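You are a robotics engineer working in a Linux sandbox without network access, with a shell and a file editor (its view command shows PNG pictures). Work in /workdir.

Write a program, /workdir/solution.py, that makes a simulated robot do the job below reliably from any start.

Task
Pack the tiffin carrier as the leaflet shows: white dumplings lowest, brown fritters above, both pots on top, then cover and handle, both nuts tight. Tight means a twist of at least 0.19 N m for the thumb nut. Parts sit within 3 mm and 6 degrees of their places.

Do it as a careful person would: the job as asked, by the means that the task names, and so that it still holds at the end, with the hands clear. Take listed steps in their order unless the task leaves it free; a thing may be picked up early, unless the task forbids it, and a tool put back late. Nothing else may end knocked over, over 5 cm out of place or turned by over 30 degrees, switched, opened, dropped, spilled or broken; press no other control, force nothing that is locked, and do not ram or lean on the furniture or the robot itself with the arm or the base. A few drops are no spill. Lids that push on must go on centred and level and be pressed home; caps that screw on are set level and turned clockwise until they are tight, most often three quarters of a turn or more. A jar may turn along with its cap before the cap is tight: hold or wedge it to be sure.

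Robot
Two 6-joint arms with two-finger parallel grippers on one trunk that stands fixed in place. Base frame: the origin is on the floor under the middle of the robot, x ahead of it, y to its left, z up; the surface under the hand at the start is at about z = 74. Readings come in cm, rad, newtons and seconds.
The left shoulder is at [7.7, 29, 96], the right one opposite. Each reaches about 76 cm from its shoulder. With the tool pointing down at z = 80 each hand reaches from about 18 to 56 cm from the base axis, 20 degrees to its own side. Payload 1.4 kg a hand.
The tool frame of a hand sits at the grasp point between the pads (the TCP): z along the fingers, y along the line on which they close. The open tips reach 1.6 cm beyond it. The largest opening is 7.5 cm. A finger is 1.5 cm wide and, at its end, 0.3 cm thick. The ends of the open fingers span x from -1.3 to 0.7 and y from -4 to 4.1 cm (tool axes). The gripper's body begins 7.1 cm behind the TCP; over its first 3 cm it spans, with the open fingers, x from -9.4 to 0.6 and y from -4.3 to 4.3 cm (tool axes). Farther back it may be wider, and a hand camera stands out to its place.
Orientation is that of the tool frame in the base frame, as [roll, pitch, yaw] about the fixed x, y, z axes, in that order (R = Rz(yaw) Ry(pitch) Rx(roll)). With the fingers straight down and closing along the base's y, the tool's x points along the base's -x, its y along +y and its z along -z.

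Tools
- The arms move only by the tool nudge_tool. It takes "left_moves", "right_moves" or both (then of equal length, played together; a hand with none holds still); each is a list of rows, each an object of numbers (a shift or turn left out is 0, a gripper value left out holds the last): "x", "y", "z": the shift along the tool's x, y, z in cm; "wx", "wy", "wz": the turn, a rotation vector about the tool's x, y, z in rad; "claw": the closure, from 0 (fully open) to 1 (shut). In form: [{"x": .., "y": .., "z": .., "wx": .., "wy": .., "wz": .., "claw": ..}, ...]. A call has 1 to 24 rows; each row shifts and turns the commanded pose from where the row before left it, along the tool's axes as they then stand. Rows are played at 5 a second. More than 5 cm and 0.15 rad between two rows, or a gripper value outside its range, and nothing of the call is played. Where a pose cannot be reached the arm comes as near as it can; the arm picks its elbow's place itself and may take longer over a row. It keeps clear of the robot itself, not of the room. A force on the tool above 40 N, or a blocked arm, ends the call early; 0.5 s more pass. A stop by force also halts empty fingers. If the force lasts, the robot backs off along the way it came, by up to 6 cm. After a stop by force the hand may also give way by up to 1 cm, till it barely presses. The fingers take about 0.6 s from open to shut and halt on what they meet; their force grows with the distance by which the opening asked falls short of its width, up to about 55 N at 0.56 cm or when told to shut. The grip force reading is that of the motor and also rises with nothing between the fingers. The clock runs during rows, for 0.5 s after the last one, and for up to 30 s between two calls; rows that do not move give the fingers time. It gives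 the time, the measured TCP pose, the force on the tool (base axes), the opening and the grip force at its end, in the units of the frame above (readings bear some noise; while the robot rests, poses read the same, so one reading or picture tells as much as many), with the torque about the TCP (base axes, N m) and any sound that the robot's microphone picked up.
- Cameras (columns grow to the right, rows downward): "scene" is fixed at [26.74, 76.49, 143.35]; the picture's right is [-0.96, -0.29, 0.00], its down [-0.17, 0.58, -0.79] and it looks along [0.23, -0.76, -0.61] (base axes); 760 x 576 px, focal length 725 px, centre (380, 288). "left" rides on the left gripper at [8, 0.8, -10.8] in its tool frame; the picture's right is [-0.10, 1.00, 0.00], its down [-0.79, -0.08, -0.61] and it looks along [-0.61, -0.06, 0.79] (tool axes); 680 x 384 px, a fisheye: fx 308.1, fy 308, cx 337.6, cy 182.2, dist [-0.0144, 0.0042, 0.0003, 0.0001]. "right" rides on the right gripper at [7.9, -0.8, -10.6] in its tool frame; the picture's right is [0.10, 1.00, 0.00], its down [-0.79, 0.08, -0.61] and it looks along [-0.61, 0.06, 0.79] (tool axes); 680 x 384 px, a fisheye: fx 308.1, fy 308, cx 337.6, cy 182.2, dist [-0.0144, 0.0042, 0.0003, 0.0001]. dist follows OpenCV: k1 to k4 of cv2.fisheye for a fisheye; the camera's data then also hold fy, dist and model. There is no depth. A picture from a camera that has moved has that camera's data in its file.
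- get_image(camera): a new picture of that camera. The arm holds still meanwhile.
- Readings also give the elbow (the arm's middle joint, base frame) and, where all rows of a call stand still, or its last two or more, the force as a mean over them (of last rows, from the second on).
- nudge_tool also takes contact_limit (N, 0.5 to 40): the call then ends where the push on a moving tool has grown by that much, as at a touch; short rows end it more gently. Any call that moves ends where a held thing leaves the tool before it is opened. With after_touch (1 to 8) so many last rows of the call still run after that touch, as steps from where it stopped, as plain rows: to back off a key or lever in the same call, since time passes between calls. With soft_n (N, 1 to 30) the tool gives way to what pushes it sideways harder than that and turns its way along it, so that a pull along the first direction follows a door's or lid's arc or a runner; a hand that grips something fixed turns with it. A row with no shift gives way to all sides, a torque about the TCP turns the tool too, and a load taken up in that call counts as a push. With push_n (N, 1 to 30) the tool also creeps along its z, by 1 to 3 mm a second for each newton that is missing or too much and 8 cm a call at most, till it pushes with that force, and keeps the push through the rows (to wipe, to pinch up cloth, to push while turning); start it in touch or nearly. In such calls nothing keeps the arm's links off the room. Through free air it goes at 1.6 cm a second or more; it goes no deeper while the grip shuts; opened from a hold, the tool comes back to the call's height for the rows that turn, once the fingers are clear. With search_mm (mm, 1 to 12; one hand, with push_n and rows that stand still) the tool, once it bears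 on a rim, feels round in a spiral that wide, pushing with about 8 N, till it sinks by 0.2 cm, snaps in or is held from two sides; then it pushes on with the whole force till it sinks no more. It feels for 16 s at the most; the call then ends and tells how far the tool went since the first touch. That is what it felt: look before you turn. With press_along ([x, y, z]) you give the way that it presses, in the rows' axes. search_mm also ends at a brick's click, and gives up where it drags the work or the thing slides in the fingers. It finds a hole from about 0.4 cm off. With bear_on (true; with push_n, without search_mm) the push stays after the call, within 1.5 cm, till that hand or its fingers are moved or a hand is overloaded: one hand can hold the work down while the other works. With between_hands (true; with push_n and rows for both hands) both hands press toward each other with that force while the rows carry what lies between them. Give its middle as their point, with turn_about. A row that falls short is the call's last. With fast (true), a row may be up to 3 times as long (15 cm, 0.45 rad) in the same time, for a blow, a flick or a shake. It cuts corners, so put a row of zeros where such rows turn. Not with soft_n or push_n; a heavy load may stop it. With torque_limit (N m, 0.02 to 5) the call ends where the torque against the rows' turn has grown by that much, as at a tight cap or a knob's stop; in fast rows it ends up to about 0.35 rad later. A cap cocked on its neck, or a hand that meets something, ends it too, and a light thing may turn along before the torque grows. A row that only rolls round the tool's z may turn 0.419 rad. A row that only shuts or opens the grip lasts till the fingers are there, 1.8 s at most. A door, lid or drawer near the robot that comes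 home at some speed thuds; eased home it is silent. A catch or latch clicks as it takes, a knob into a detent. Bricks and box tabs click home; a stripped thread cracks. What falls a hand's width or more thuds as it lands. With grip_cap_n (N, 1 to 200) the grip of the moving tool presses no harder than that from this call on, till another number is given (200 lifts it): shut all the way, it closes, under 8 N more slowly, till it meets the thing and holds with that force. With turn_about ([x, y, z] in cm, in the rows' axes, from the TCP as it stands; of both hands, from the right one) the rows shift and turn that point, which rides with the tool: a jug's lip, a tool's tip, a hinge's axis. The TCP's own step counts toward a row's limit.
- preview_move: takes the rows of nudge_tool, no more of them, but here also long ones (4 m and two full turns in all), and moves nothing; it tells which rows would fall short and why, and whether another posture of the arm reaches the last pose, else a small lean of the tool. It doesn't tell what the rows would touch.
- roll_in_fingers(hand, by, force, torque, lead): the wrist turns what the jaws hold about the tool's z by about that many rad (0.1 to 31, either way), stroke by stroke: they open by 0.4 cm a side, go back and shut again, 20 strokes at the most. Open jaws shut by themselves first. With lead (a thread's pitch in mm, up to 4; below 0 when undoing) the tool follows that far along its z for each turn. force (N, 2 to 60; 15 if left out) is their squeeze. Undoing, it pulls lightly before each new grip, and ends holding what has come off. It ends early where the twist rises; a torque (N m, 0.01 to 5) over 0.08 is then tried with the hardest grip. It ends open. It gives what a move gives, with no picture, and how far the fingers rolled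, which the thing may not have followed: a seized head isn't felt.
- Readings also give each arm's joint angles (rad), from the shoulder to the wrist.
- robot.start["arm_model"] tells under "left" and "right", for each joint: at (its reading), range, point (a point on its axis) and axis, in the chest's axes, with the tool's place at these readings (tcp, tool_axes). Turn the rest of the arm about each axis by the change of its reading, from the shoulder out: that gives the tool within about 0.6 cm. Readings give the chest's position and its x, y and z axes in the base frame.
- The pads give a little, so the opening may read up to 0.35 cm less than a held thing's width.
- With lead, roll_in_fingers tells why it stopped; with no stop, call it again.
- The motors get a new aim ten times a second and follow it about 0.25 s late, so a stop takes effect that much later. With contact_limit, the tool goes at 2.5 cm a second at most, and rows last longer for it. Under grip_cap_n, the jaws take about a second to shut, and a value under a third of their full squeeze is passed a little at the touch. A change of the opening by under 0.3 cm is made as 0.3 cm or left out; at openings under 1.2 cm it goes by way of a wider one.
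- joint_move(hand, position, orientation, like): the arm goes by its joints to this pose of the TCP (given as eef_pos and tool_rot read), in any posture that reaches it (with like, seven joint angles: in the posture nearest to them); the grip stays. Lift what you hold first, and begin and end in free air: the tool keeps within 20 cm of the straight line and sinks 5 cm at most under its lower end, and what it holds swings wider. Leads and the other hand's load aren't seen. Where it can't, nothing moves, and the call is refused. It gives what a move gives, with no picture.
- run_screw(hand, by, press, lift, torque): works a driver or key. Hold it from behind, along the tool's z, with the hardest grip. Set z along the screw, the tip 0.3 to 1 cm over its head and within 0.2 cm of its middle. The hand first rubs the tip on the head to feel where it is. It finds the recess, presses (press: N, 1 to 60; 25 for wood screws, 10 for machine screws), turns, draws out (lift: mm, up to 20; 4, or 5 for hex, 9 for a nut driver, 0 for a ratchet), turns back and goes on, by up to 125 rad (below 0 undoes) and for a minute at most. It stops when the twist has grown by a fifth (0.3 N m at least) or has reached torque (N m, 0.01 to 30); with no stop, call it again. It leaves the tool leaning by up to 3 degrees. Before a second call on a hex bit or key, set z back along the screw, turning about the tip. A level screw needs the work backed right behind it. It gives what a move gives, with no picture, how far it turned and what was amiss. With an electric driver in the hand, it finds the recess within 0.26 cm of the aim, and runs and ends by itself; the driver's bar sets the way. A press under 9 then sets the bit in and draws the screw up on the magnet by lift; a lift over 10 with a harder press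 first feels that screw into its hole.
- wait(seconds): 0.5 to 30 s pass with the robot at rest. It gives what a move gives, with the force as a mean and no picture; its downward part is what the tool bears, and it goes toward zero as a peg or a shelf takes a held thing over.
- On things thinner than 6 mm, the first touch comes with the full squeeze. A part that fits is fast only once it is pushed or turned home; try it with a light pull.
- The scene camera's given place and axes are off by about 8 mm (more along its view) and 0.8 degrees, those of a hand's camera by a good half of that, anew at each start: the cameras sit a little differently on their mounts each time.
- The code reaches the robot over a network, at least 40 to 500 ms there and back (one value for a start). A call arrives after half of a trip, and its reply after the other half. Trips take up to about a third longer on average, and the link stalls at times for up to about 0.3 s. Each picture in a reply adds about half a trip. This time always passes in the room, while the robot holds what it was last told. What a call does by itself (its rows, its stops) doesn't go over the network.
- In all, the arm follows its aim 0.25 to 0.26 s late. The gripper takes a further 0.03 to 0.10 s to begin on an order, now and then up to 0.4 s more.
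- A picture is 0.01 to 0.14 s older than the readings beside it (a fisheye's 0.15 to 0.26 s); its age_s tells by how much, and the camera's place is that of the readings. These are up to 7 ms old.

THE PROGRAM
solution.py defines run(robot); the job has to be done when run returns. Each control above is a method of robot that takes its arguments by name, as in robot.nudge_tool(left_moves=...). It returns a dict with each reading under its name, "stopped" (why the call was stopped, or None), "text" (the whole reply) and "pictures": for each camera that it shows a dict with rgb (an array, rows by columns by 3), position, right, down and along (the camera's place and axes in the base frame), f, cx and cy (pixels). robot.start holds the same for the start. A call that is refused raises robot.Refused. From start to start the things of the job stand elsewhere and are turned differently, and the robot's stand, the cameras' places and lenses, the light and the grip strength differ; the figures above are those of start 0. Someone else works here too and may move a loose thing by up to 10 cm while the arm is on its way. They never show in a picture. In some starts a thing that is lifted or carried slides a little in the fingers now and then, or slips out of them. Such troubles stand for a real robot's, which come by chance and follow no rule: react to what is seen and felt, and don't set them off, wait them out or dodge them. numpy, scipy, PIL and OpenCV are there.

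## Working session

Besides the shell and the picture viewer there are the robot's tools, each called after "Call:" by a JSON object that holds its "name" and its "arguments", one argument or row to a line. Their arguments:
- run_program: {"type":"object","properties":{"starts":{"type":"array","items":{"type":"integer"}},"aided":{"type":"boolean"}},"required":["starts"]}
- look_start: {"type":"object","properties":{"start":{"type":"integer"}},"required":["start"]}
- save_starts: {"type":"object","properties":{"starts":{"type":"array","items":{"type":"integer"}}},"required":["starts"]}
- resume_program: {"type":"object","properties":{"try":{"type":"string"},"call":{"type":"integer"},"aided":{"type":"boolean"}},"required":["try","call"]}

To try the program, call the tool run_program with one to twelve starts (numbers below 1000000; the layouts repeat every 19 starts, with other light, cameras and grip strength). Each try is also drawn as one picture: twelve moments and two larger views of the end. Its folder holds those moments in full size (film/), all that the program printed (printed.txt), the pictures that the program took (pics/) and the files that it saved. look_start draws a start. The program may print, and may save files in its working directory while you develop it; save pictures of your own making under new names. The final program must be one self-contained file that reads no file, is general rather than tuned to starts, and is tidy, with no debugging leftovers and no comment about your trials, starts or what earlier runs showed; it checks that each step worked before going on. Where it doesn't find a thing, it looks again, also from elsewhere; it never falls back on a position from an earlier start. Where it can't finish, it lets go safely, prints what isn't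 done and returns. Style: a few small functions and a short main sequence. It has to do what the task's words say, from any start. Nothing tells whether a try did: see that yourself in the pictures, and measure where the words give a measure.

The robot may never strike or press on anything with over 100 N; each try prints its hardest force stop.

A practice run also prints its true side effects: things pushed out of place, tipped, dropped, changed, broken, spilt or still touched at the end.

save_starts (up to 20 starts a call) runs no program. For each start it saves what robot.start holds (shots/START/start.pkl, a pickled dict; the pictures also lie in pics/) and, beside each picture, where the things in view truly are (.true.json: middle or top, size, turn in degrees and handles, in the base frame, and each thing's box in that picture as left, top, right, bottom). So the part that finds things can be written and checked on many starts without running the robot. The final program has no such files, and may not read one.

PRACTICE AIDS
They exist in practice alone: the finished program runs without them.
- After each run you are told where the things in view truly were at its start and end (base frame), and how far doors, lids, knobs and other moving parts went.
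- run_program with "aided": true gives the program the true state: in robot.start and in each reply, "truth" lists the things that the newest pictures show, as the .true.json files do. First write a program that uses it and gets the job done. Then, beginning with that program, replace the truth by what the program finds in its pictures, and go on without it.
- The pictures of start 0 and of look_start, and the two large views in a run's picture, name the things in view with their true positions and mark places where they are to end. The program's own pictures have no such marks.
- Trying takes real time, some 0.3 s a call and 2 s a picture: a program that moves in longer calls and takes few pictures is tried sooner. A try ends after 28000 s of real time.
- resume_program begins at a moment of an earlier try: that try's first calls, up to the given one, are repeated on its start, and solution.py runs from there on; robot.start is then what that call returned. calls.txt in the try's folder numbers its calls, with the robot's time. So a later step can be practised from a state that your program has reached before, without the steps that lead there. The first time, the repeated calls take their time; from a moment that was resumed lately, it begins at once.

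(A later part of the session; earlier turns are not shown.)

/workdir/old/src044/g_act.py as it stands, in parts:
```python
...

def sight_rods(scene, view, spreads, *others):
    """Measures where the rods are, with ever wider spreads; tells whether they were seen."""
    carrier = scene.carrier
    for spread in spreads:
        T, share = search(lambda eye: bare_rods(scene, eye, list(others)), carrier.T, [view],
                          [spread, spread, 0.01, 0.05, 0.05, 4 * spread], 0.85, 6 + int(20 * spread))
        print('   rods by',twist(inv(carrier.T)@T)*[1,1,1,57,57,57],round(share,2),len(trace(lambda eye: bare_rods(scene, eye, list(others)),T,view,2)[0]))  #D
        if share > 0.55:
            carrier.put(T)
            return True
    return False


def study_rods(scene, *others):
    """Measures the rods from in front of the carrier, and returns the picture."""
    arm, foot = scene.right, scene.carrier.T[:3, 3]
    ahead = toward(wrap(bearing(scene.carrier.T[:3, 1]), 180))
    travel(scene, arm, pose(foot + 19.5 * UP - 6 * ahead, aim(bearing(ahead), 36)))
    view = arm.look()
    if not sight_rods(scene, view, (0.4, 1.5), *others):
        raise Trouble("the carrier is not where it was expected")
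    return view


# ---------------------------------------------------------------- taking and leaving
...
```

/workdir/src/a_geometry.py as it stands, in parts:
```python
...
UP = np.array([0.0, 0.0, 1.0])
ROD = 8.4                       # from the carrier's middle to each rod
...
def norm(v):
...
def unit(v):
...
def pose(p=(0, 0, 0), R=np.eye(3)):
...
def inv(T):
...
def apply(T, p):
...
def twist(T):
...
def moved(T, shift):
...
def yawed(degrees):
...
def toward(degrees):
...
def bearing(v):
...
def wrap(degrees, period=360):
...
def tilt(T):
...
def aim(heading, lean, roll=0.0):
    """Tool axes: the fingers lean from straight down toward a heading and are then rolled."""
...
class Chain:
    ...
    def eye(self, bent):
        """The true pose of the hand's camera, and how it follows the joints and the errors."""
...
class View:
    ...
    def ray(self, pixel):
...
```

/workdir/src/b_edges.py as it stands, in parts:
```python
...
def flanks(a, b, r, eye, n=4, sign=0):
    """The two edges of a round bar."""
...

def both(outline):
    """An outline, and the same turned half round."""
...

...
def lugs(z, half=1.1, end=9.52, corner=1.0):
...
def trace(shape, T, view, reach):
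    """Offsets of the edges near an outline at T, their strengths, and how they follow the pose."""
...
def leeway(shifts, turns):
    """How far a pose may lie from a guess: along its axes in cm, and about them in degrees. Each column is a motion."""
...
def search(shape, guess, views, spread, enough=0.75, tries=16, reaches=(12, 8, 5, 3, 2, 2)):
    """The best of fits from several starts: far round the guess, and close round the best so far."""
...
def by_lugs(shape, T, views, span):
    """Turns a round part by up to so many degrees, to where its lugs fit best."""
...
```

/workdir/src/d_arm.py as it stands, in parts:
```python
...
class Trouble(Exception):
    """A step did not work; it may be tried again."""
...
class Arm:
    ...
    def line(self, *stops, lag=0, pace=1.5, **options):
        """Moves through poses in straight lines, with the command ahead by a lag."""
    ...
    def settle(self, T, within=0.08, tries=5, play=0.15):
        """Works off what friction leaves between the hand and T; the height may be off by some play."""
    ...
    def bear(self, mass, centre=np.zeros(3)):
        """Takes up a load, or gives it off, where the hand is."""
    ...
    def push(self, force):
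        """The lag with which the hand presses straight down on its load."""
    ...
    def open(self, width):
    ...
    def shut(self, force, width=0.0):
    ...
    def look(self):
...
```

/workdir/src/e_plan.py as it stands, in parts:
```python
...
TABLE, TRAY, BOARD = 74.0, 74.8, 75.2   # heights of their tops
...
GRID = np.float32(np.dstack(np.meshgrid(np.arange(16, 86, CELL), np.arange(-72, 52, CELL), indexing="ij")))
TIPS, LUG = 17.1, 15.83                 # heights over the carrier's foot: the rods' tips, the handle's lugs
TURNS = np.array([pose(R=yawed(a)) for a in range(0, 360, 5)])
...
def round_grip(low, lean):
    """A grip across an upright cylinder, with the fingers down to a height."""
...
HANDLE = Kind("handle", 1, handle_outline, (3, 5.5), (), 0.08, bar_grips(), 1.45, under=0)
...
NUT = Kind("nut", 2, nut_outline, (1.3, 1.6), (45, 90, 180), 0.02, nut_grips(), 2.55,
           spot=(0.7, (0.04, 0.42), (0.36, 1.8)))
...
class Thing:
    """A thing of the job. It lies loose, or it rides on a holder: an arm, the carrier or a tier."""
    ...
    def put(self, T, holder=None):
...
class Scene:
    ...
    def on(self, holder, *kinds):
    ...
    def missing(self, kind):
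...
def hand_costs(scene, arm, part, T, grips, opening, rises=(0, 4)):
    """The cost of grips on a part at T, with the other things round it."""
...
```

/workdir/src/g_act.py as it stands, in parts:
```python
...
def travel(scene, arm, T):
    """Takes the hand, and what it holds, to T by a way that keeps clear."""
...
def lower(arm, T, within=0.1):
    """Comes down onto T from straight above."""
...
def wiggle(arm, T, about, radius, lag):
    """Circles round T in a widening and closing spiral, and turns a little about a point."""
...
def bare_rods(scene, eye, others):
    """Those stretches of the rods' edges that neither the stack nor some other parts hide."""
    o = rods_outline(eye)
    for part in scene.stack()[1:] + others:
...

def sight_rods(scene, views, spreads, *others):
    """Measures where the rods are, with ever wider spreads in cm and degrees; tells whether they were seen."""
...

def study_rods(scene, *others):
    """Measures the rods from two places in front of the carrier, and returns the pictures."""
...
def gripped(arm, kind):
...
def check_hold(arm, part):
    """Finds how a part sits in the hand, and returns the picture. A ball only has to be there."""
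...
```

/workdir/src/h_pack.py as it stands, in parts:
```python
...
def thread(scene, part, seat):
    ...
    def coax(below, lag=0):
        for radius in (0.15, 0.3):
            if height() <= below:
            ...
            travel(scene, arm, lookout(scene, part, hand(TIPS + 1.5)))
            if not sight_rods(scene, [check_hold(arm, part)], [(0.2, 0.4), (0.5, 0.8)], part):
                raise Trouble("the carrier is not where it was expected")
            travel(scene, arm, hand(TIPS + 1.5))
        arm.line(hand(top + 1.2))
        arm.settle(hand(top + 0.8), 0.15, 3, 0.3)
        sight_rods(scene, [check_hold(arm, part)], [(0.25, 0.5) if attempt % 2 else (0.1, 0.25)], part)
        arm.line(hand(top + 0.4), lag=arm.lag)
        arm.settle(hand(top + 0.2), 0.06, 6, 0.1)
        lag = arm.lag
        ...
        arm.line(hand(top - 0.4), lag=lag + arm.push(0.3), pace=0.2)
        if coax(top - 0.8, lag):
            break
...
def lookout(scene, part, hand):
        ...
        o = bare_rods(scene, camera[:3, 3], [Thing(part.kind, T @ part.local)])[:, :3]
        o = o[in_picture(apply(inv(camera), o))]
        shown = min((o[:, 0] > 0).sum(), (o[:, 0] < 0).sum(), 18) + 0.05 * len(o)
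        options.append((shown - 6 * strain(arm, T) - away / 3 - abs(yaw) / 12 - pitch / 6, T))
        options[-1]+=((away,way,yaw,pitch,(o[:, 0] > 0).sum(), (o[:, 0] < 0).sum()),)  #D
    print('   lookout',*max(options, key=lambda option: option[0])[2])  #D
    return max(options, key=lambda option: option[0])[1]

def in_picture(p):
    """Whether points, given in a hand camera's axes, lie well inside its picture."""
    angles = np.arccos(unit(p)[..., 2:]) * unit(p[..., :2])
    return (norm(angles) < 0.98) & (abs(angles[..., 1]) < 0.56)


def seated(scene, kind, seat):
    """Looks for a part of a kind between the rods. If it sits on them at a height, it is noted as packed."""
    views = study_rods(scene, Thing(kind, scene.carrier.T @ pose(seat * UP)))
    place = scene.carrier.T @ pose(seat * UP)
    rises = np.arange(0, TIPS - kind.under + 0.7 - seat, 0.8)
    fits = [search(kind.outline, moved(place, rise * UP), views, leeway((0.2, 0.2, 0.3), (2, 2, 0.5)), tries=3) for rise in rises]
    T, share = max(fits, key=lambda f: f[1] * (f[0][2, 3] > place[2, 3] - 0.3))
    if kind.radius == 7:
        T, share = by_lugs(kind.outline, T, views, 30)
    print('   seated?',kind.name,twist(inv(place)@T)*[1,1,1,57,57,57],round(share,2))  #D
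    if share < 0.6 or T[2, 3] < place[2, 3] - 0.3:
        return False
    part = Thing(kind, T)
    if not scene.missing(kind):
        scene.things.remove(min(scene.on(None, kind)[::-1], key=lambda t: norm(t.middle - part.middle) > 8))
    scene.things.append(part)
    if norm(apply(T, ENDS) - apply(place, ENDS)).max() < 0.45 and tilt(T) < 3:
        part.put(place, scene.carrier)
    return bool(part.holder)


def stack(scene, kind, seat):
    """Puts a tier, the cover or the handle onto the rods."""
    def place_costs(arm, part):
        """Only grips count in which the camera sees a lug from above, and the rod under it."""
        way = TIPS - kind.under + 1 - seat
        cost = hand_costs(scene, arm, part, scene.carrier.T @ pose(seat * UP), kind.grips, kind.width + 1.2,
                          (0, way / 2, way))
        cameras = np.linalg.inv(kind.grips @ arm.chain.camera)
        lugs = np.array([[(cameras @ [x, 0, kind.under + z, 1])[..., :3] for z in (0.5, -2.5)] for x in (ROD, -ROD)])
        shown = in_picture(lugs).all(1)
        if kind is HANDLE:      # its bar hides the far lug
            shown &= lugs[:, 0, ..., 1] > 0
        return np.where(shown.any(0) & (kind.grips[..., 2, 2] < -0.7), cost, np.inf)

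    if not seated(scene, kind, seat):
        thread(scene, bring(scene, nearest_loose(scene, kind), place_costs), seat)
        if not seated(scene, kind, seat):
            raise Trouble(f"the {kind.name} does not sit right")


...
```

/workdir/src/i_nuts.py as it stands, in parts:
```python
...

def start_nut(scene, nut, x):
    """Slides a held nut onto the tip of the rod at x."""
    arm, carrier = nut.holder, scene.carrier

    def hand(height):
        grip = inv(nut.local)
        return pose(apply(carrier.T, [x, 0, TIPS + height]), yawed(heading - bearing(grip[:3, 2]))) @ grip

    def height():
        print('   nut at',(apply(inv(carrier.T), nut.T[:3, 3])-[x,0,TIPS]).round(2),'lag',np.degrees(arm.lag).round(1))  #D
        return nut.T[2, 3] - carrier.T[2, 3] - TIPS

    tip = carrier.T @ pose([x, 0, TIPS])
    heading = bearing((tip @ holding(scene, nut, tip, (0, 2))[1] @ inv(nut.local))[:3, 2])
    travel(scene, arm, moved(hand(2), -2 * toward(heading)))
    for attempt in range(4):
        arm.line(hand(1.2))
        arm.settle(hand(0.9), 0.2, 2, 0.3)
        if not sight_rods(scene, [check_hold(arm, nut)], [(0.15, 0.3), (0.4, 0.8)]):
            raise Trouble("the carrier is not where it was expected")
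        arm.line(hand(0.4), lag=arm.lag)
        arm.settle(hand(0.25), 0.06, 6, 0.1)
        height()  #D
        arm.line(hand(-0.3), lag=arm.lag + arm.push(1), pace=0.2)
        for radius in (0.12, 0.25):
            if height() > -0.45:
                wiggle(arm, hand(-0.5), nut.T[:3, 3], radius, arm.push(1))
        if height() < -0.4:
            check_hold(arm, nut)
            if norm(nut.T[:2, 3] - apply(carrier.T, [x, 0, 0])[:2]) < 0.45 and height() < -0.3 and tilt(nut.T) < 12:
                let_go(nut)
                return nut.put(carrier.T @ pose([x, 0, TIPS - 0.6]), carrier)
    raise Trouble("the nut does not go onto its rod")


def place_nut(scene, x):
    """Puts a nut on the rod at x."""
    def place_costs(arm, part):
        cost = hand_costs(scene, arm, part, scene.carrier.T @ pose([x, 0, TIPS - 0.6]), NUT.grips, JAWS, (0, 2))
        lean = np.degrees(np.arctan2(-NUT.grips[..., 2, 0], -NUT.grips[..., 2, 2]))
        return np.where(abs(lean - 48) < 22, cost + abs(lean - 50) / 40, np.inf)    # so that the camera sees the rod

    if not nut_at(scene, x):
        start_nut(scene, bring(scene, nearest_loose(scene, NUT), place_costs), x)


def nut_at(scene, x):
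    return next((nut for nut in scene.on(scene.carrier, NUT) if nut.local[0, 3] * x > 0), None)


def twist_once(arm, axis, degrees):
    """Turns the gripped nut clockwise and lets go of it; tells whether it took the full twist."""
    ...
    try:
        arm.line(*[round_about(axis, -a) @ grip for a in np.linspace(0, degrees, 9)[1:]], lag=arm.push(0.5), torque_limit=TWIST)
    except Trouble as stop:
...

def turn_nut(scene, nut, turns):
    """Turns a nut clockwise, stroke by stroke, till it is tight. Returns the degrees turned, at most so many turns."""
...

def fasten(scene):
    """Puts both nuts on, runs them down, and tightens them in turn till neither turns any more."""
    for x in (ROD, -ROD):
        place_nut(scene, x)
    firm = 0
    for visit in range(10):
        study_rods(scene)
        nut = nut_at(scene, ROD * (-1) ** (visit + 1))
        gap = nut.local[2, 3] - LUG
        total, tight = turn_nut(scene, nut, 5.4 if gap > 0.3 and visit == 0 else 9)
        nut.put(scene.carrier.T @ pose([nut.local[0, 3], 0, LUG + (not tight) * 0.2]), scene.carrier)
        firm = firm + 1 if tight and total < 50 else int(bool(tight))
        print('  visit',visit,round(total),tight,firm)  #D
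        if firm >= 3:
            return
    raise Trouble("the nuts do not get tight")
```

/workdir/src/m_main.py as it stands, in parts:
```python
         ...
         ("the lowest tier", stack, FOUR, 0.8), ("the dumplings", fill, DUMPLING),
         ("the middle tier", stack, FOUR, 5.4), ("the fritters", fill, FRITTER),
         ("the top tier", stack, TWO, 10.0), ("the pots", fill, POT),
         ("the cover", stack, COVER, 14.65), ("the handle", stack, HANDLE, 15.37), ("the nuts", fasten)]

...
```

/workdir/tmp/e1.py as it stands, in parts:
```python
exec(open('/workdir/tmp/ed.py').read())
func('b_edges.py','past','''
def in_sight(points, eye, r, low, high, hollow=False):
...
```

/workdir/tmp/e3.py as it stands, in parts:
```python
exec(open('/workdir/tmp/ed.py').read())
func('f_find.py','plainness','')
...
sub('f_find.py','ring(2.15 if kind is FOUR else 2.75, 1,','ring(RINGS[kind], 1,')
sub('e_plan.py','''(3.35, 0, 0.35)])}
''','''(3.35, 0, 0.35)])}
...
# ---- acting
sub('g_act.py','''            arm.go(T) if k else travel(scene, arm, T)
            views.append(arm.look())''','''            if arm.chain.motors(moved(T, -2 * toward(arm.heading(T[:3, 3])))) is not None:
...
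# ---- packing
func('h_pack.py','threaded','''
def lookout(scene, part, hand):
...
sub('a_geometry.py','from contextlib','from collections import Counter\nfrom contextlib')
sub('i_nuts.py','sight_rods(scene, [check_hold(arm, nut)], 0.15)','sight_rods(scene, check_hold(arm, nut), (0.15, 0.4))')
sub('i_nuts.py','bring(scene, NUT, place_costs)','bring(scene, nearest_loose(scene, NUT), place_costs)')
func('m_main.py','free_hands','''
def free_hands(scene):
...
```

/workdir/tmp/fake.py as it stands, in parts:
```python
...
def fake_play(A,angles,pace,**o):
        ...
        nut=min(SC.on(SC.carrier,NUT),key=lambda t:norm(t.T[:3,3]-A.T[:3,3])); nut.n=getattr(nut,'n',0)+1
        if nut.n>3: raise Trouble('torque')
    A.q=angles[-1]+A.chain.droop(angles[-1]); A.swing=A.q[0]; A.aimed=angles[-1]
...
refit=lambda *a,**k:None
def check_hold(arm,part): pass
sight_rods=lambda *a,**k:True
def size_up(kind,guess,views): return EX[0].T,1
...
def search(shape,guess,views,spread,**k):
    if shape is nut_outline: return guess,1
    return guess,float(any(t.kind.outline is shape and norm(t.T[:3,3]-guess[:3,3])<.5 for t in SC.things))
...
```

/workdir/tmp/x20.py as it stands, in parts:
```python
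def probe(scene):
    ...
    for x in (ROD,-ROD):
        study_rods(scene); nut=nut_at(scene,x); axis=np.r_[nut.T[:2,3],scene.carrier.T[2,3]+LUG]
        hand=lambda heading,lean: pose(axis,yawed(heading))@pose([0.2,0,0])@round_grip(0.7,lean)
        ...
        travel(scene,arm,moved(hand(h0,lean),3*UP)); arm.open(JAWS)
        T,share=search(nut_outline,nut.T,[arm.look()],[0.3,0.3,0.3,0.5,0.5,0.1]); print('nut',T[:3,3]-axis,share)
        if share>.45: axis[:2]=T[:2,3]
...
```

```bash
cd /workdir; cat > tmp/e.py <<'E'
exec(open('/workdir/tmp/ed.py').read())
sub('e_plan.py','TIPS, LUG = 17.1, 15.83 ','TIPS, LUG = 16.95, 15.7 ')
sub('m_main.py','FOUR, 5.4)','FOUR, 5.35)'); sub('m_main.py','TWO, 10.0)','TWO, 9.9)'); sub('m_main.py','COVER, 14.65)','COVER, 14.5)'); sub('m_main.py','HANDLE, 15.37)','HANDLE, 15.25)')
func('b_edges.py','rods_outline','''
def rods_outline(eye):
    return np.concatenate([flanks([x, 0, low], [x, 0, high], r, eye, n)
                           for x in (ROD, -ROD) for low, high, r, n in ((1, 15.6, 0.26, 36), (15.8, 16.7, 0.2, 4))])
''')
sub('b_edges.py','''def both(outline):''','''def placed(T, shape, eye):
    """The outline of a thing that stands at T."""
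    o = shape(apply(inv(T), eye))
    return np.c_[apply(T, o[:, :3]), o[:, 3:6] @ T[:3, :3].T, o[:, 6]]


def both(outline):''')
func('g_act.py','sight_rods','''
def sight_rods(scene, view, spreads, *others):
    """Measures where the rods are, with ever wider spreads in cm and degrees; tells whether they were seen."""
    carrier = scene.carrier
    for k, (shift, turn) in enumerate(spreads):
        T, share = search(lambda eye: bare_rods(scene, eye, list(others)), carrier.T, [view],
                          leeway((shift, shift, 0.01), (0.05, 0.05, turn)), 0.8, 8 + int(30 * shift))
        print('   rods by',twist(inv(carrier.T)@T)*[1,1,1,57,57,57],round(share,2),len(trace(lambda eye: bare_rods(scene, eye, list(others)),T,view,2)[0]),round(bearing(T[:3,0]),1))  #D
        if share > 0.55:
            carrier.put(T)
            return True
    return False


def sight_stack(scene, views, shift, turn):
    """Measures where the carrier stands by its rods and its topmost part; tells whether they were seen."""
    carrier, top = scene.carrier, scene.stack()[-1]
    T, share = search(lambda eye: np.r_[bare_rods(scene, eye, []), placed(inv(carrier.T) @ top.T, top.kind.outline, eye)],
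                      carrier.T, views, leeway((shift, shift, 0.15), (0.05, 0.05, turn)), 0.7, 8 + int(30 * shift))
    print('   stack by',twist(inv(carrier.T)@T)*[1,1,1,57,57,57],round(share,2),round(bearing(T[:3,0]),1))  #D
    if share > 0.45:
        carrier.put(pose([*T[:2, 3], TABLE], yawed(bearing(T[:3, 0]))))
    return share > 0.45
''')
func('g_act.py','study_rods','''
def face_carrier(scene, height):
    """A picture from in front of the carrier, looking down on a height over its foot."""
    arm, heading = scene.right, wrap(bearing(scene.carrier.T[:3, 1]), 180)
    travel(scene, arm, pose(scene.carrier.T[:3, 3] + max(height + 8, 19.5) * UP - 5.5 * toward(heading), aim(heading, 30)))
    return arm.look()
''')
func('h_pack.py','seated','''
def seated(scene, kind, seat):
    """Looks for a part of a kind between the rods. If it sits on them at a height, it is noted as packed."""
    view, carrier = face_carrier(scene, seat + kind.under), scene.carrier
    if not sight_rods(scene, view, [(0.3, 0.5), (1.5, 4)], Thing(kind, carrier.T @ pose(seat * UP))):
        raise Trouble("the carrier is not where it was expected")
    place = carrier.T @ pose(seat * UP)
    fits = [search(kind.outline, moved(place, rise * UP), [view], leeway((0.2, 0.2, 0.3), (2, 2, 1)), tries=4)
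            for rise in np.arange(0, TIPS - kind.under + 0.7 - seat, 0.8)]
    T, share = max(fits, key=lambda f: f[1] * (f[0][2, 3] > place[2, 3] - 0.35))
    if kind.radius == 7:
        T, share = by_lugs(kind.outline, T, [view], 30)
    print('   seated?',kind.name,twist(inv(place)@T)*[1,1,1,57,57,57],round(share,2))  #D
    if share > 0.55 and T[2, 3] > place[2, 3] - 0.35:
        part = Thing(kind, T)
        if not scene.missing(kind):
            scene.things.remove(min(scene.on(None, kind)[::-1], key=lambda t: norm(t.middle - part.middle) > 8))
        scene.things.append(part)
        if norm(apply(T, ENDS) - apply(place, ENDS)).max() > 0.6 or tilt(T) > 3 or T[2, 3] > place[2, 3] + 0.3:
            return False
        part.put(place, carrier)
    sight_stack(scene, [view], 0.3, 1.5)
    return abs(scene.stack()[-1].T[2, 3] - place[2, 3]) < 0.1
''')
sub('h_pack.py','sight_rods(scene, [check_hold(arm, part)], [(0.2, 0.4), (0.5, 0.8)], part)','sight_rods(scene, check_hold(arm, part), [(0.2, 0.4), (0.5, 0.8)], part)')
sub('h_pack.py','sight_rods(scene, [check_hold(arm, part)], [(0.25','sight_rods(scene, check_hold(arm, part), [(0.25')
sub('h_pack.py','for radius in (0.15, 0.3):','for radius in (0.2, 0.4):')
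sub('h_pack.py','''        arm.line(hand(top + 1.2))
        arm.settle(hand(top + 0.8), 0.15, 3, 0.3)''','''        arm.line(hand(top + 1.3))
        arm.settle(hand(top + 0.9), 0.15, 3, 0.3)''')
sub('h_pack.py','''        arm.line(hand(top + 0.4), lag=arm.lag)
        arm.settle(hand(top + 0.2), 0.06, 6, 0.1)''','''        arm.line(hand(top + 0.5), lag=arm.lag)
        arm.settle(hand(top + 0.3), 0.06, 6, 0.1)''')
sub('h_pack.py','if coax(top - 0.8, lag):','if coax(top - 0.65, lag):')
sub('h_pack.py','''        o = o[in_picture(apply(inv(camera), o))]
''','''        p = apply(inv(camera), o)
        o = o[in_picture(p) & ((abs(p[:, 0]) > 0.3 * p[:, 2]) | (p[:, 1] < -0.15 * p[:, 2]))]    # clear of the fingers
''')
sub('h_pack.py','''    print('   lookout',*max''','''    print('   lookout',*max''')
E
python3 tmp/e.py; python3 - <<'E'
exec(open('/workdir/tmp/dev.py').read())
for run,n in (('045_start7',925),('045_start7',1096),('044_start13',855)):
    v=view(run,n); ys,xs=np.nonzero((v.mask==0)&(norm(np.dstack(np.meshgrid(np.arange(680),np.arange(384)))-v.centre)<320))
    p=v.ray(np.c_[xs,ys])@v.T[:3,:3]; a=p[:,:2]/p[:,2:]
    print(v.opening,[(round(y,1),a[abs(a[:,1]-y)<.02,0].min(initial=9).round(2),a[abs(a[:,1]-y)<.02,0].max(initial=-9).round(2)) for y in np.arange(-.3,.65,.1)])
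E
```

```text
1.48 [(np.float64(-0.3), np.float64(9.0), np.float64(-9.0)), (np.float64(-0.2), np.float64(9.0), np.float64(-9.0)), (np.float64(-0.1), np.float64(-0.12), np.float64(0.17)), (np.float64(0.0), np.float64(-0.21), np.float64(0.25)), (np.float64(0.1), np.float64(-0.42), np.float64(0.32)), (np.float64(0.2), np.float64(-0.46), np.float64(0.5)), (np.float64(0.3), np.float64(-0.49), np.float64(0.54)), (np.float64(0.4), np.float64(-0.54), np.float64(0.58)), (np.float64(0.5), np.float64(-0.58), np.float64(0.63)), (np.float64(0.6), np.float64(-0.63), np.float64(0.68))]
2.56 [(np.float64(-0.3), np.float64(9.0), np.float64(-9.0)), (np.float64(-0.2), np.float64(9.0), np.float64(-9.0)), (np.float64(-0.1), np.float64(-0.16), np.float64(0.2)), (np.float64(0.0), np.float64(-0.26), np.float64(0.29)), (np.float64(0.1), np.float64(-0.42), np.float64(0.37)), (np.float64(0.2), np.float64(-0.46), np.float64(0.5)), (np.float64(0.3), np.float64(-0.49), np.float64(0.54)), (np.float64(0.4), np.float64(-0.54), np.float64(0.58)), (np.float64(0.5), np.float64(-0.58), np.float64(0.63)), (np.float64(0.6), np.float64(-0.63), np.float64(0.68))]
0.18 [(np.float64(-0.3), np.float64(9.0), np.float64(-9.0)), (np.float64(-0.2), np.float64(9.0), np.float64(-9.0)), (np.float64(-0.1), np.float64(-0.07), np.float64(0.07)), (np.float64(0.0), np.float64(-0.15), np.float64(0.15)), (np.float64(0.1), np.float64(-0.23), np.float64(0.22)), (np.float64(0.2), np.float64(-0.54), np.float64(0.26)), (np.float64(0.3), np.float64(-0.58), np.float64(0.53)), (np.float64(0.4), np.float64(-0.62), np.float64(0.57)), (np.float64(0.5), np.float64(-0.67), np.float64(0.61)), (np.float64(0.6), np.float64(-0.72), np.float64(0.66))]
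```

```bash
cd /workdir; cat > tmp/e.py <<'E'
exec(open('/workdir/tmp/ed.py').read())
sub('h_pack.py','''        p = apply(inv(camera), o)
        o = o[in_picture(p) & ((abs(p[:, 0]) > 0.3 * p[:, 2]) | (p[:, 1] < -0.15 * p[:, 2]))]    # clear of the fingers
''','''        o = o[in_picture(apply(inv(camera), o))]
''')
func('h_pack.py','in_picture','''
def in_picture(p):
    """Whether points, given in a hand camera's axes, lie well inside its picture and clear of the fingers."""
    angles = np.arccos(unit(p)[..., 2:]) * unit(p[..., :2])
    fingers = abs(angles[..., 0]) < np.minimum(0.2 + 1.2 * angles[..., 1], 0.55)
    return (norm(angles) < 0.98) & (abs(angles[..., 1]) < 0.56) & ~fingers
''')
sub('g_act.py','''carrier.put(pose([*T[:2, 3], TABLE], yawed(bearing(T[:3, 0]))))''','''carrier.put(pose([*T[:2, 3], np.clip(T[2, 3], TABLE - 0.3, TABLE + 0.3)], yawed(bearing(T[:3, 0]))))''')
func('i_nuts.py','start_nut','''
def start_nut(scene, nut, x):
    """Slides a held nut onto the tip of the rod at x, and gives it a first twist."""
    arm, carrier = nut.holder, scene.carrier

    def hand(height, heading):
        grip = inv(nut.local)
        return pose(apply(carrier.T, [x, 0, TIPS + height]), yawed(heading - bearing(grip[:3, 2]))) @ grip

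    def height():
        print('   nut at',(apply(inv(carrier.T), nut.T[:3, 3])-[x,0,TIPS]).round(2),'lag',np.degrees(arm.lag).round(1))  #D
        return nut.T[2, 3] - carrier.T[2, 3] - TIPS

    def sight_line(heading):
        """The line along which the rod is seen from a heading: its normal and its offset."""
        arm.line(*[hand(1.2, a) for a in heading + np.linspace(wrap(bearing(arm.T[:3, 2]) - heading), 0, 9)[1:]])
        arm.settle(hand(1, heading), 0.2, 2, 0.3)
        view = check_hold(arm, nut)
        if not sight_stack(scene, view, 0.25, 0.6):
            raise Trouble("the carrier is not where it was expected")
        sight_rods(scene, view, [(0.08, 0.1)])
        rod = apply(carrier.T, [x, 0, 0])
        normal = unit(np.cross(UP, rod - view.T[:3, 3]))
        return np.r_[normal, normal @ rod]

    low, high = sweep(scene, arm, lambda heading: hand(-0.6, heading), nut)
    if high - low < 20:
        raise Trouble("the nut has turned in the fingers")
    travel(scene, arm, hand(2.5, low))
    for attempt in range(3):
        lines = np.array([sight_line(low), sight_line(high)])
        normals, misses = lines[:, :3], lines[:, 3] - lines[:, :3] @ apply(carrier.T, [x, 0, 0])
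        print('   crossing',low,high,misses)  #D
        carrier.put(moved(carrier.T, np.linalg.solve(normals.T @ normals + 0.1 * np.eye(3), normals.T @ misses)))
        arm.line(hand(0.45, high), lag=arm.lag)
        arm.settle(hand(0.3, high), 0.06, 6, 0.1)
        lag = arm.lag
        height()  #D
        arm.line(hand(-0.5, high), lag=lag + arm.push(1), pace=0.2)
        for radius in (0.2, 0.35, 0.5):
            if height() > -0.35:
                wiggle(arm, hand(-0.5, high), nut.T[:3, 3], radius, lag + arm.push(1.5))
        if height() < -0.35:
            check_hold(arm, nut)
            if norm(nut.T[:2, 3] - apply(carrier.T, [x, 0, 0])[:2]) < 0.45 and height() < -0.3 and tilt(nut.T) < 8:
                axis = nut.T[:3, 3]
                nut.put(carrier.T @ pose([x, 0, TIPS - 0.6]), carrier)
                arm.bear(0)
                twist_once(arm, axis, high - low, 2)
                return arm.line(moved(arm.T, 3 * UP))
        arm.line(hand(1.2, high))
    raise Trouble("the nut does not go onto its rod")
''')
sub('g_act.py','def sight_stack(scene, views, shift, turn):','def sight_stack(scene, view, shift, turn):')
sub('g_act.py','carrier.T, views, leeway((shift, shift, 0.15)','carrier.T, [view], leeway((shift, shift, 0.15)')
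sub('h_pack.py','sight_stack(scene, [view], 0.3, 1.5)','sight_stack(scene, view, 0.3, 1.5)')
sub('i_nuts.py','def twist_once(arm, axis, degrees):','def twist_once(arm, axis, degrees, push=0.5):')
sub('i_nuts.py','lag=arm.push(0.5), torque_limit','lag=arm.push(push), torque_limit')
sub('i_nuts.py','''    if not nut_at(scene, x):
        start_nut(scene, bring(scene, nearest_loose(scene, NUT), place_costs), x)
''','''    start_nut(scene, bring(scene, nearest_loose(scene, NUT), place_costs), x)
''')
func('i_nuts.py','turn_nut','''
def turn_nut(scene, nut):
    """Turns a nut clockwise, stroke by stroke, till it is tight. Returns the degrees turned, and whether it is."""
    carrier = scene.carrier
    axis = np.r_[nut.T[:2, 3], carrier.T[2, 3] + LUG + 0.1]

    def hand(heading, lean):
        return pose(axis, yawed(heading)) @ pose([0.2, 0, 0]) @ round_grip(0.7, lean)

    options = [(arm, lean, *sweep(scene, arm, lambda heading: hand(heading, lean), nut, 0.7))
               for arm in scene.arms for lean in range(40, 73, 8)]
    arm, lean, low, high = max(options, key=lambda option: option[3] - option[2])
    print('   strokes',arm.side,lean,low,high)  #D
    if high - low < 20:
        raise Trouble("the nut is out of reach")
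    travel(scene, arm, moved(hand(high, lean), 3 * UP))
    arm.open(JAWS)
    T, share = search(nut_outline, nut.T, [arm.look()], leeway(0.3, (3, 3, 0.1)))
    print('   nut seen',T[:3,3]-axis,round(tilt(T),1),round(share,2))  #D
    if share > 0.45:
        axis[:2] = T[:2, 3]
    lower(arm, hand(high, lean))
    total, stops = 0, 0
    while total < 8 * 360 and stops < 2:
        if total:
            arm.line(*[hand(heading, lean) for heading in np.linspace(bearing(arm.T[:3, 2]), high, 9)[1:]])
            arm.settle(hand(high, lean), 0.25, 2, 0.1)
        arm.shut(40)
        if not gripped(arm, NUT):
            raise Trouble("the fingers missed the nut")
        turned, tight = twist_once(arm, axis, high - low)
        total, stops = total + max(turned, 1), (stops + 1 if turned < 25 else 1) * tight
    arm.line(moved(arm.T, 3.5 * UP))
    carrier.put(moved(carrier.T, np.r_[axis[:2] - nut.T[:2, 3], 0] / 2))
    return total, stops > 0


def check_nuts(scene):
    """Finds how high on their rods the nuts sit, and forgets those that are not there."""
    view, carrier = face_carrier(scene, LUG), scene.carrier
    if not (sight_stack(scene, view, 0.4, 2) or sight_stack(scene, view, 1.5, 6)):
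        raise Trouble("the carrier is not where it was expected")
    for nut in scene.on(carrier, NUT):
        place = carrier.T @ pose([nut.local[0, 3], 0, LUG + 0.3])
        T, share = search(nut_outline, place, [view], leeway((0.08, 0.08, 0.35), (3, 3, 0.1)))
        print('   nut on',nut.local[0,3],twist(inv(place)@T)*[1,1,1,57,57,57]+[0,0,.3,0,0,0],round(share,2))  #D
        if share < 0.4:
            scene.things.remove(nut)
            raise Trouble("a nut is not on its rod")
        nut.put(moved(place, (T[2, 3] - place[2, 3]) * UP), carrier)
''')
func('i_nuts.py','fasten','''
def fasten(scene):
    """Puts both nuts on, runs them down, and tightens them in turn till neither turns any more."""
    firm = 0
    for x in (ROD, -ROD) * 6:
        check_nuts(scene)
        if firm >= 3 and all(nut.local[2, 3] < LUG + 0.25 for nut in scene.on(scene.carrier, NUT)):
            return
        if not nut_at(scene, x):
            place_nut(scene, x)
        total, tight = turn_nut(scene, nut_at(scene, x))
        firm = firm + 1 if tight and total < 50 else int(tight)
        print('  visit',x,round(total),tight,firm)  #D
    raise Trouble("the nuts do not get tight")
''')
E
python3 tmp/e.py; sed -i 's/^sight_rods=lambda \*a,\*\*k:True/sight_rods=sight_stack=lambda *a,**k:True/' tmp/fake.py; sed -i 's/study_rods(scene); nut=/check_nuts(scene); nut=/; s/\[0.3,0.3,0.3,0.5,0.5,0.1\]/leeway(.3,(.5,.5,.1))/' tmp/x20.py
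sed -i 's/def check_hold(arm,part): pass/def check_hold(arm,part): return Thing(NUT,arm.T@arm.chain.camera)/; s/if shape is nut_outline: return guess,1/if shape is nut_outline: return moved(guess,-.3*UP),1/; s/if nut.n>3: raise/if nut.n>4: raise/' tmp/fake.py
(python3 tmp/fake.py "range(0,19,2)" > tmp/f1.txt 2>&1 &  python3 tmp/fake.py "range(1,19,2)" > tmp/f2.txt 2>&1; wait); cat tmp/f1.txt tmp/f2.txt | grep -c "step the nuts"; cat tmp/f1.txt tmp/f2.txt | grep -i "trouble\|error"; cat tmp/f1.txt tmp/f2.txt | grep "####\|lookout\|crossing" | awk '/####/{printf "\n%s:",$3} /lookout/{printf " %s/%s/%s(%s,%s)",$2,$4,$5,$6,$7} /crossing/{printf " n%d",$3-$2}'
```

```text
0
TROUBLE the handle the handle is out of reach stack/bring
TROUBLE the handle the handle is out of reach stack/bring
TROUBLE the handle the handle is out of reach stack/bring
TROUBLE the handle the handle is out of reach stack/bring
TROUBLE the handle the handle is out of reach stack/bring
TROUBLE the handle the handle is out of reach stack/bring
TROUBLE the handle the handle is out of reach stack/bring
TROUBLE the handle the handle is out of reach stack/bring
TROUBLE the handle the handle is out of reach stack/bring
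TROUBLE the handle the handle is out of reach stack/bring
TROUBLE the handle the handle is out of reach stack/bring
TROUBLE the handle the handle is out of reach stack/bring
TROUBLE the handle the handle is out of reach stack/bring
TROUBLE the handle the handle is out of reach stack/bring
TROUBLE the handle the handle is out of reach stack/bring
TROUBLE the handle the handle is out of reach stack/bring
TROUBLE the handle the handle is out of reach stack/bring
TROUBLE the handle the handle is out of reach stack/bring
TROUBLE the handle the handle is out of reach stack/bring

0: 6/0/0(25,24) 6/0/0(18,32) 18/25/0(56,26) 6/0/0(21,10)
2: 14/25/0(58,51) 14/25/0(62,28) 18/0/0(34,40) 18/25/0(24,17)
4: 18/25/0(80,41) 18/0/0(49,43) 18/0/0(40,47) 18/25/0(37,16)
6: 6/0/0(25,25) 6/0/0(19,51) 18/0/0(19,40) 18/-25/0(16,16)
8: 6/0/0(25,23) 6/0/0(23,39) 18/25/0(60,26) 6/0/0(26,12)
10: 18/0/0(46,80) 18/0/0(52,62) 6/0/0(31,13) 6/0/0(13,14)
12: 6/0/0(19,35) 6/0/0(19,55) 18/-25/0(40,40) 18/0/0(14,16)
14: 14/-25/0(22,80) 18/0/0(62,62) 18/0/0(40,38) 18/0/0(48,17)
16: 18/25/0(80,44) 18/25/0(62,44) 6/0/0(14,30) 18/0/0(16,16)
18: 14/0/0(26,80) 6/0/0(28,24) 18/0/0(40,37) 18/25/0(37,17)
1: 6/0/0(20,49) 14/25/0(63,19) 18/-25/0(18,41) 14/-25/0(13,17)
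3: 18/25/0(80,42) 18/25/0(62,42) 18/25/0(40,51) 14/25/0(17,18)
5: 6/0/0(26,28) 18/25/0(62,46) 18/0/0(20,40) 18/0/0(14,16)
7: 14/-25/0(22,80) 18/25/0(62,43) 18/0/0(51,37) 18/25/0(48,18)
9: 14/-25/0(20,80) 18/0/0(56,62) 18/0/0(46,40) 18/0/0(15,16)
11: 6/0/0(18,32) 6/0/0(23,38) 18/-25/0(40,40) 18/0/0(14,16)
13: 18/25/0(80,46) 18/25/0(62,46) 18/0/0(52,40) 18/25/0(53,16)
15: 18/25/0(80,19) 6/0/0(25,23) 18/0/0(40,40) 18/0/0(25,16)
17: 18/25/0(80,29) 18/25/0(62,27) 6/0/0(29,13) 6/-25/0(13,14)
```

```bash
cd /workdir; python3 - <<'E'
exec(open('/workdir/tmp/ed.py').read())
sub('h_pack.py','shown &= lugs[:, 0, ..., 1] > 0','shown &= unit(lugs)[:, 0, ..., 1] < -0.3')
E
(python3 tmp/fake.py "range(0,19,2)" > tmp/f1.txt 2>&1 &  python3 tmp/fake.py "range(1,19,2)" > tmp/f2.txt 2>&1; wait); cat tmp/f1.txt tmp/f2.txt | grep -c "step the nuts"; cat tmp/f1.txt tmp/f2.txt | grep -i "trouble\|error"; cat tmp/f1.txt tmp/f2.txt | grep "####\|lookout\|crossing\|bring handle\|strokes" | awk '/####/{printf "\n%s:",$3;k=0;j=0} /bring handle/{sub(/.*\] (left|right)/,"");printf " cost %s",$1} /lookout/{if(++k>4)printf " %s/%s/%s(%s,%s)",$2,$4,$5,$6,$7} /crossing/{printf " n%d",$3-$2} /strokes/{if(++j<3)printf " %s%d:%d",substr($2,1,1),$3,$5-$4}'
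```

```text
18
TROUBLE the nuts the nut has turned in the fingers fasten/place_nut/start_nut

0: cost inf cost 1.3 14/0/20(30,10) n72 r64:76 n40 l72:84
2: cost inf cost 0.9 10/25/0(13,10) n116 r48:108 n108 l48:108
4: cost 0.9 18/-25/0(15,46) n88 r56:88 n64 l64:108
6: cost 2.1 6/25/0(7,24) n72 r72:84 n68 l72:96
8: cost 1.4 14/0/20(30,10) n68 r64:80 n36 l72:80
10: cost 2.4 18/0/0(44,10) n96 r64:96 n32 l72:88
12: cost 1.7 14/0/20(30,10) n72 r64:80 n64 l72:64
14: cost 1.0 18/-25/0(46,16) n104 r48:100 n48 l64:104
16: cost 1.8 18/-25/0(13,48) n88 r56:88 n96 l64:112
18: cost 0.8 10/25/0(18,10) n116 r48:112 n88 l72:96
1: cost 2.3 18/-25/0(48,9) n52 r64:60 n72 r64:72
3: cost 0.8 18/-25/0(46,29) n96 r48:96 n56 l56:108
5: cost inf cost 0.9 18/-25/0(31,48) n100 r48:92 n80 l64:104
7: cost 1.1 18/-25/0(44,29) n100 r40:96 n56 l64:108
9: cost inf cost 0.9 18/0/0(44,10) n104 r48:100 n64 l72:92
11: cost 5.1 cost 1.3 14/0/20(30,10) n68 r72:80 n36 l72:64
13: cost 2.7 6/25/0(7,24)
15: cost inf cost 1.0 10/25/0(18,10) n116 r48:112 n32 l64:92
17: cost 1.7 18/0/0(39,10) n96 r56:96 n100 l56:104
```

```bash
cd /workdir; cat > tmp/e.py <<'E'
exec(open('/workdir/tmp/ed.py').read())
func('h_pack.py','stack','''
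def stack(scene, kind, seat):
    """Puts a tier, the cover or the handle onto the rods."""
    def place_costs(arm, part):
        """Only grips count in which the camera sees a lug and the rod under it, or the handle's near foot."""
        way = TIPS - kind.under + 1 - seat
        cost = hand_costs(scene, arm, part, scene.carrier.T @ pose(seat * UP), kind.grips, kind.width + 1.2,
                          (0, way / 2, way))
        spots = [(6.8, 0, 0.4)] if kind is HANDLE else [(ROD, 0, kind.under + z) for z in (0.5, -2.5)]
        cameras = np.linalg.inv(kind.grips @ arm.chain.camera)
        seen = np.array([[(cameras @ turn @ [*spot, 1])[..., :3] for spot in spots] for turn in TURNS[::36]])
        shown = in_picture(seen) & ((unit(seen)[..., 1] < -0.3) | (kind is not HANDLE))
        return np.where(shown.all(1).any(0) & (kind.grips[..., 2, 2] < -0.7), cost, np.inf)

    if not seated(scene, kind, seat):
        thread(scene, bring(scene, nearest_loose(scene, kind), place_costs), seat)
        if not seated(scene, kind, seat):
            raise Trouble(f"the {kind.name} does not sit right")
''')
func('i_nuts.py','place_nut','''
def place_nut(scene, x):
    """Puts a nut on the rod at x."""
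    def place_costs(arm, part):
        """Only grips count in which the camera sees the rod, and the hand can be turned round it."""
        cost = hand_costs(scene, arm, part, tip, NUT.grips, JAWS, (0, 2))
        for k, grip in enumerate(NUT.grips[0]):
            lean = np.degrees(np.arctan2(-grip[2, 0], -grip[2, 2]))
            low, high = sweep(scene, arm, lambda a: pose(tip[:3, 3], yawed(a)) @ grip, part) if 30 < lean < 70 else (0, 0)
            cost[:, k] += 30 / (high - low - 24) if high - low > 24 else np.inf
        return cost

    tip = scene.carrier.T @ pose([x, 0, TIPS - 0.6])
    start_nut(scene, bring(scene, nearest_loose(scene, NUT), place_costs), x)
''')
sub('i_nuts.py','''    if high - low < 20:
        raise Trouble("the nut has turned''','''    if high - low < 12:
        raise Trouble("the nut has turned''')
E
python3 tmp/e.py; cat > tmp/allfake.sh <<'E'
cd /workdir; (python3 tmp/fake.py "range(0,19,2)" > tmp/f1.txt 2>&1 &  python3 tmp/fake.py "range(1,19,2)" > tmp/f2.txt 2>&1; wait); cat tmp/f1.txt tmp/f2.txt | grep -c "step the nuts"; cat tmp/f1.txt tmp/f2.txt | grep -i "trouble\|error"
E
bash tmp/allfake.sh; cat tmp/f1.txt tmp/f2.txt | grep "####\|lookout\|crossing\|bring handle\|strokes\|shift" | awk '/####/{printf "\n%s:",$3;k=0;j=0} /shift/{printf " SHIFT"} /bring handle/{sub(/.*\] (left|right)/,"");printf " cost %s",$1} /lookout/{if(++k>4)printf " %s/%s/%s(%s,%s)",$2,$4,$5,$6,$7} /crossing/{printf " n%d",$3-$2} /strokes/{if(++j<3)printf " %s%d:%d",substr($2,1,1),$3,$5-$4}'
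```

```text
19

0: SHIFT cost 1.7 18/0/0(33,10) n72 r64:76 n56 l72:84
2: cost 1.1 6/-25/0(10,10) n108 r48:108 n108 l48:108
4: cost 0.8 18/-25/20(36,38) n88 r56:88 n64 l64:108
6: SHIFT SHIFT cost 2.0 18/0/0(36,10) SHIFT n72 r72:84 n80 l72:96
8: SHIFT SHIFT cost 1.4 14/0/20(11,10) n68 r64:80 n48 l72:80
10: SHIFT SHIFT cost 1.1 6/25/0(9,10) n96 r64:96 n68 l72:88
12: SHIFT cost 1.4 18/0/20(36,10) n72 r64:80 n64 l72:64
14: cost 0.8 10/0/0(10,10) n104 r48:100 n92 l64:104
16: cost 1.1 14/0/20(19,10) SHIFT SHIFT n88 r56:88 n96 l64:112
18: cost 0.7 14/0/0(34,10) n112 r48:112 n88 l72:96
1: SHIFT SHIFT cost 1.4 18/0/20(10,9) n60 r64:60 n72 r64:72
3: SHIFT cost 0.7 18/-25/0(21,29) n96 r48:96 n92 l56:108
5: cost 1.4 6/-25/0(10,10) n92 r48:92 n92 l64:104
7: cost 0.9 10/0/0(10,10) n100 r40:96 n88 l64:108
9: SHIFT cost 1.9 10/-25/0(16,10) n96 r48:100 n80 l72:92
11: SHIFT SHIFT cost 1.6 18/0/20(36,10) n76 r72:80 SHIFT n36 l72:64
13: cost 1.1 6/-25/0(10,10) SHIFT SHIFT n100 r48:100 n112 l64:108
15: cost 0.9 10/0/0(10,10) n116 r48:112 n84 l64:92
17: cost 1.1 6/25/0(10,10) n88 r56:96 n92 l56:104
```

```bash
cd /workdir; cat tmp/f1.txt tmp/f2.txt | awk '/####/{L=$3} /bring/{b=$0} /shift/{print L,substr(b,1,120),"->",$2,$3}'
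```

```text
0   bring pot [67.81  9.26 74.93] left 11.6 [ 4 16] [0.5 9.9] [inf 1.4] meet inf -> left 2.4
6   bring two-well tier [ 64.55 -51.5   75.11] left inf [0 0] [inf inf] [0.4 0.6] meet inf -> right 1.4
6   bring pot [69.55 15.12 74.9 ] left 9.6 [ 2 15] [0.5 9. ] [inf 1.5] meet inf -> left 2.5
6   bring nut [43.5   8.08 74.7 ] left inf [0 0] [0.6 inf] [0.1 1.3] meet inf -> right 2.1
8   bring two-well tier [ 69.07 -55.27  75.07] left inf [0 0] [inf inf] [0.7 0.6] meet inf -> right 2.1
8   bring pot [70.4   7.37 74.93] left inf [0 0] [ 0.8 10.3] [inf 1.5] meet inf -> left 2.9
10   bring two-well tier [ 70.38 -47.78  75.1 ] left inf [0 0] [inf inf] [0.7 0.4] meet inf -> right 1.9
10   bring pot [66.38  9.58 74.94] right 6.5 [ 6 16] [0.5 9.9] [1.3 1.1] meet inf -> left 2.1
12   bring two-well tier [ 71.53 -51.81  75.14] left inf [0 0] [inf inf] [0.6 0.5] meet inf -> right 1.7
16   bring nut [33.65 11.25 75.36] left inf [0 0] [ 3. inf] [3.8 1.1] meet inf -> left 8.7
16   bring nut [41.   12.   76.85] left inf [0 0] [2.3 inf] [2.1 1.1] meet inf -> right 5.9
1   bring two-well tier [ 66.36 -52.33  75.05] left inf [0 0] [inf inf] [0.4 0.4] meet inf -> right 1.3
1   bring pot [70.46 12.89 74.9 ] left inf [0 0] [0.8 inf] [inf 1.3] meet inf -> left 2.6
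3   bring fritter [ 23.81 -30.22  74.2 ] left 4.3 [55  7] [0.6 1.7] [inf 0.8] meet inf -> left 1.9
9   bring pot [64.07 12.96 74.92] left 6.2 [70 13] [0.4 5.8] [1.4 0.9] meet inf -> left 1.6
11   bring two-well tier [ 70.95 -48.57  75.09] left inf [0 0] [inf inf] [0.8 0.6] meet inf -> right 2.3
11   bring pot [62.9  12.49 74.95] right 7.2 [11 16] [0.3 inf] [1.7 1.5] meet inf -> left 2.1
11   bring nut [70.69 10.26 75.05] left inf [0 0] [0.9 1.8] [inf  2.] meet inf -> left 4.7
13   bring nut [29.18 12.11 76.12] left inf [0 0] [1.9 inf] [1.9 0.9] meet inf -> left 5.5
13   bring nut [35.48  4.11 76.15] left inf [0 0] [0.8 inf] [1.3 0.9] meet inf -> left 2.1
```

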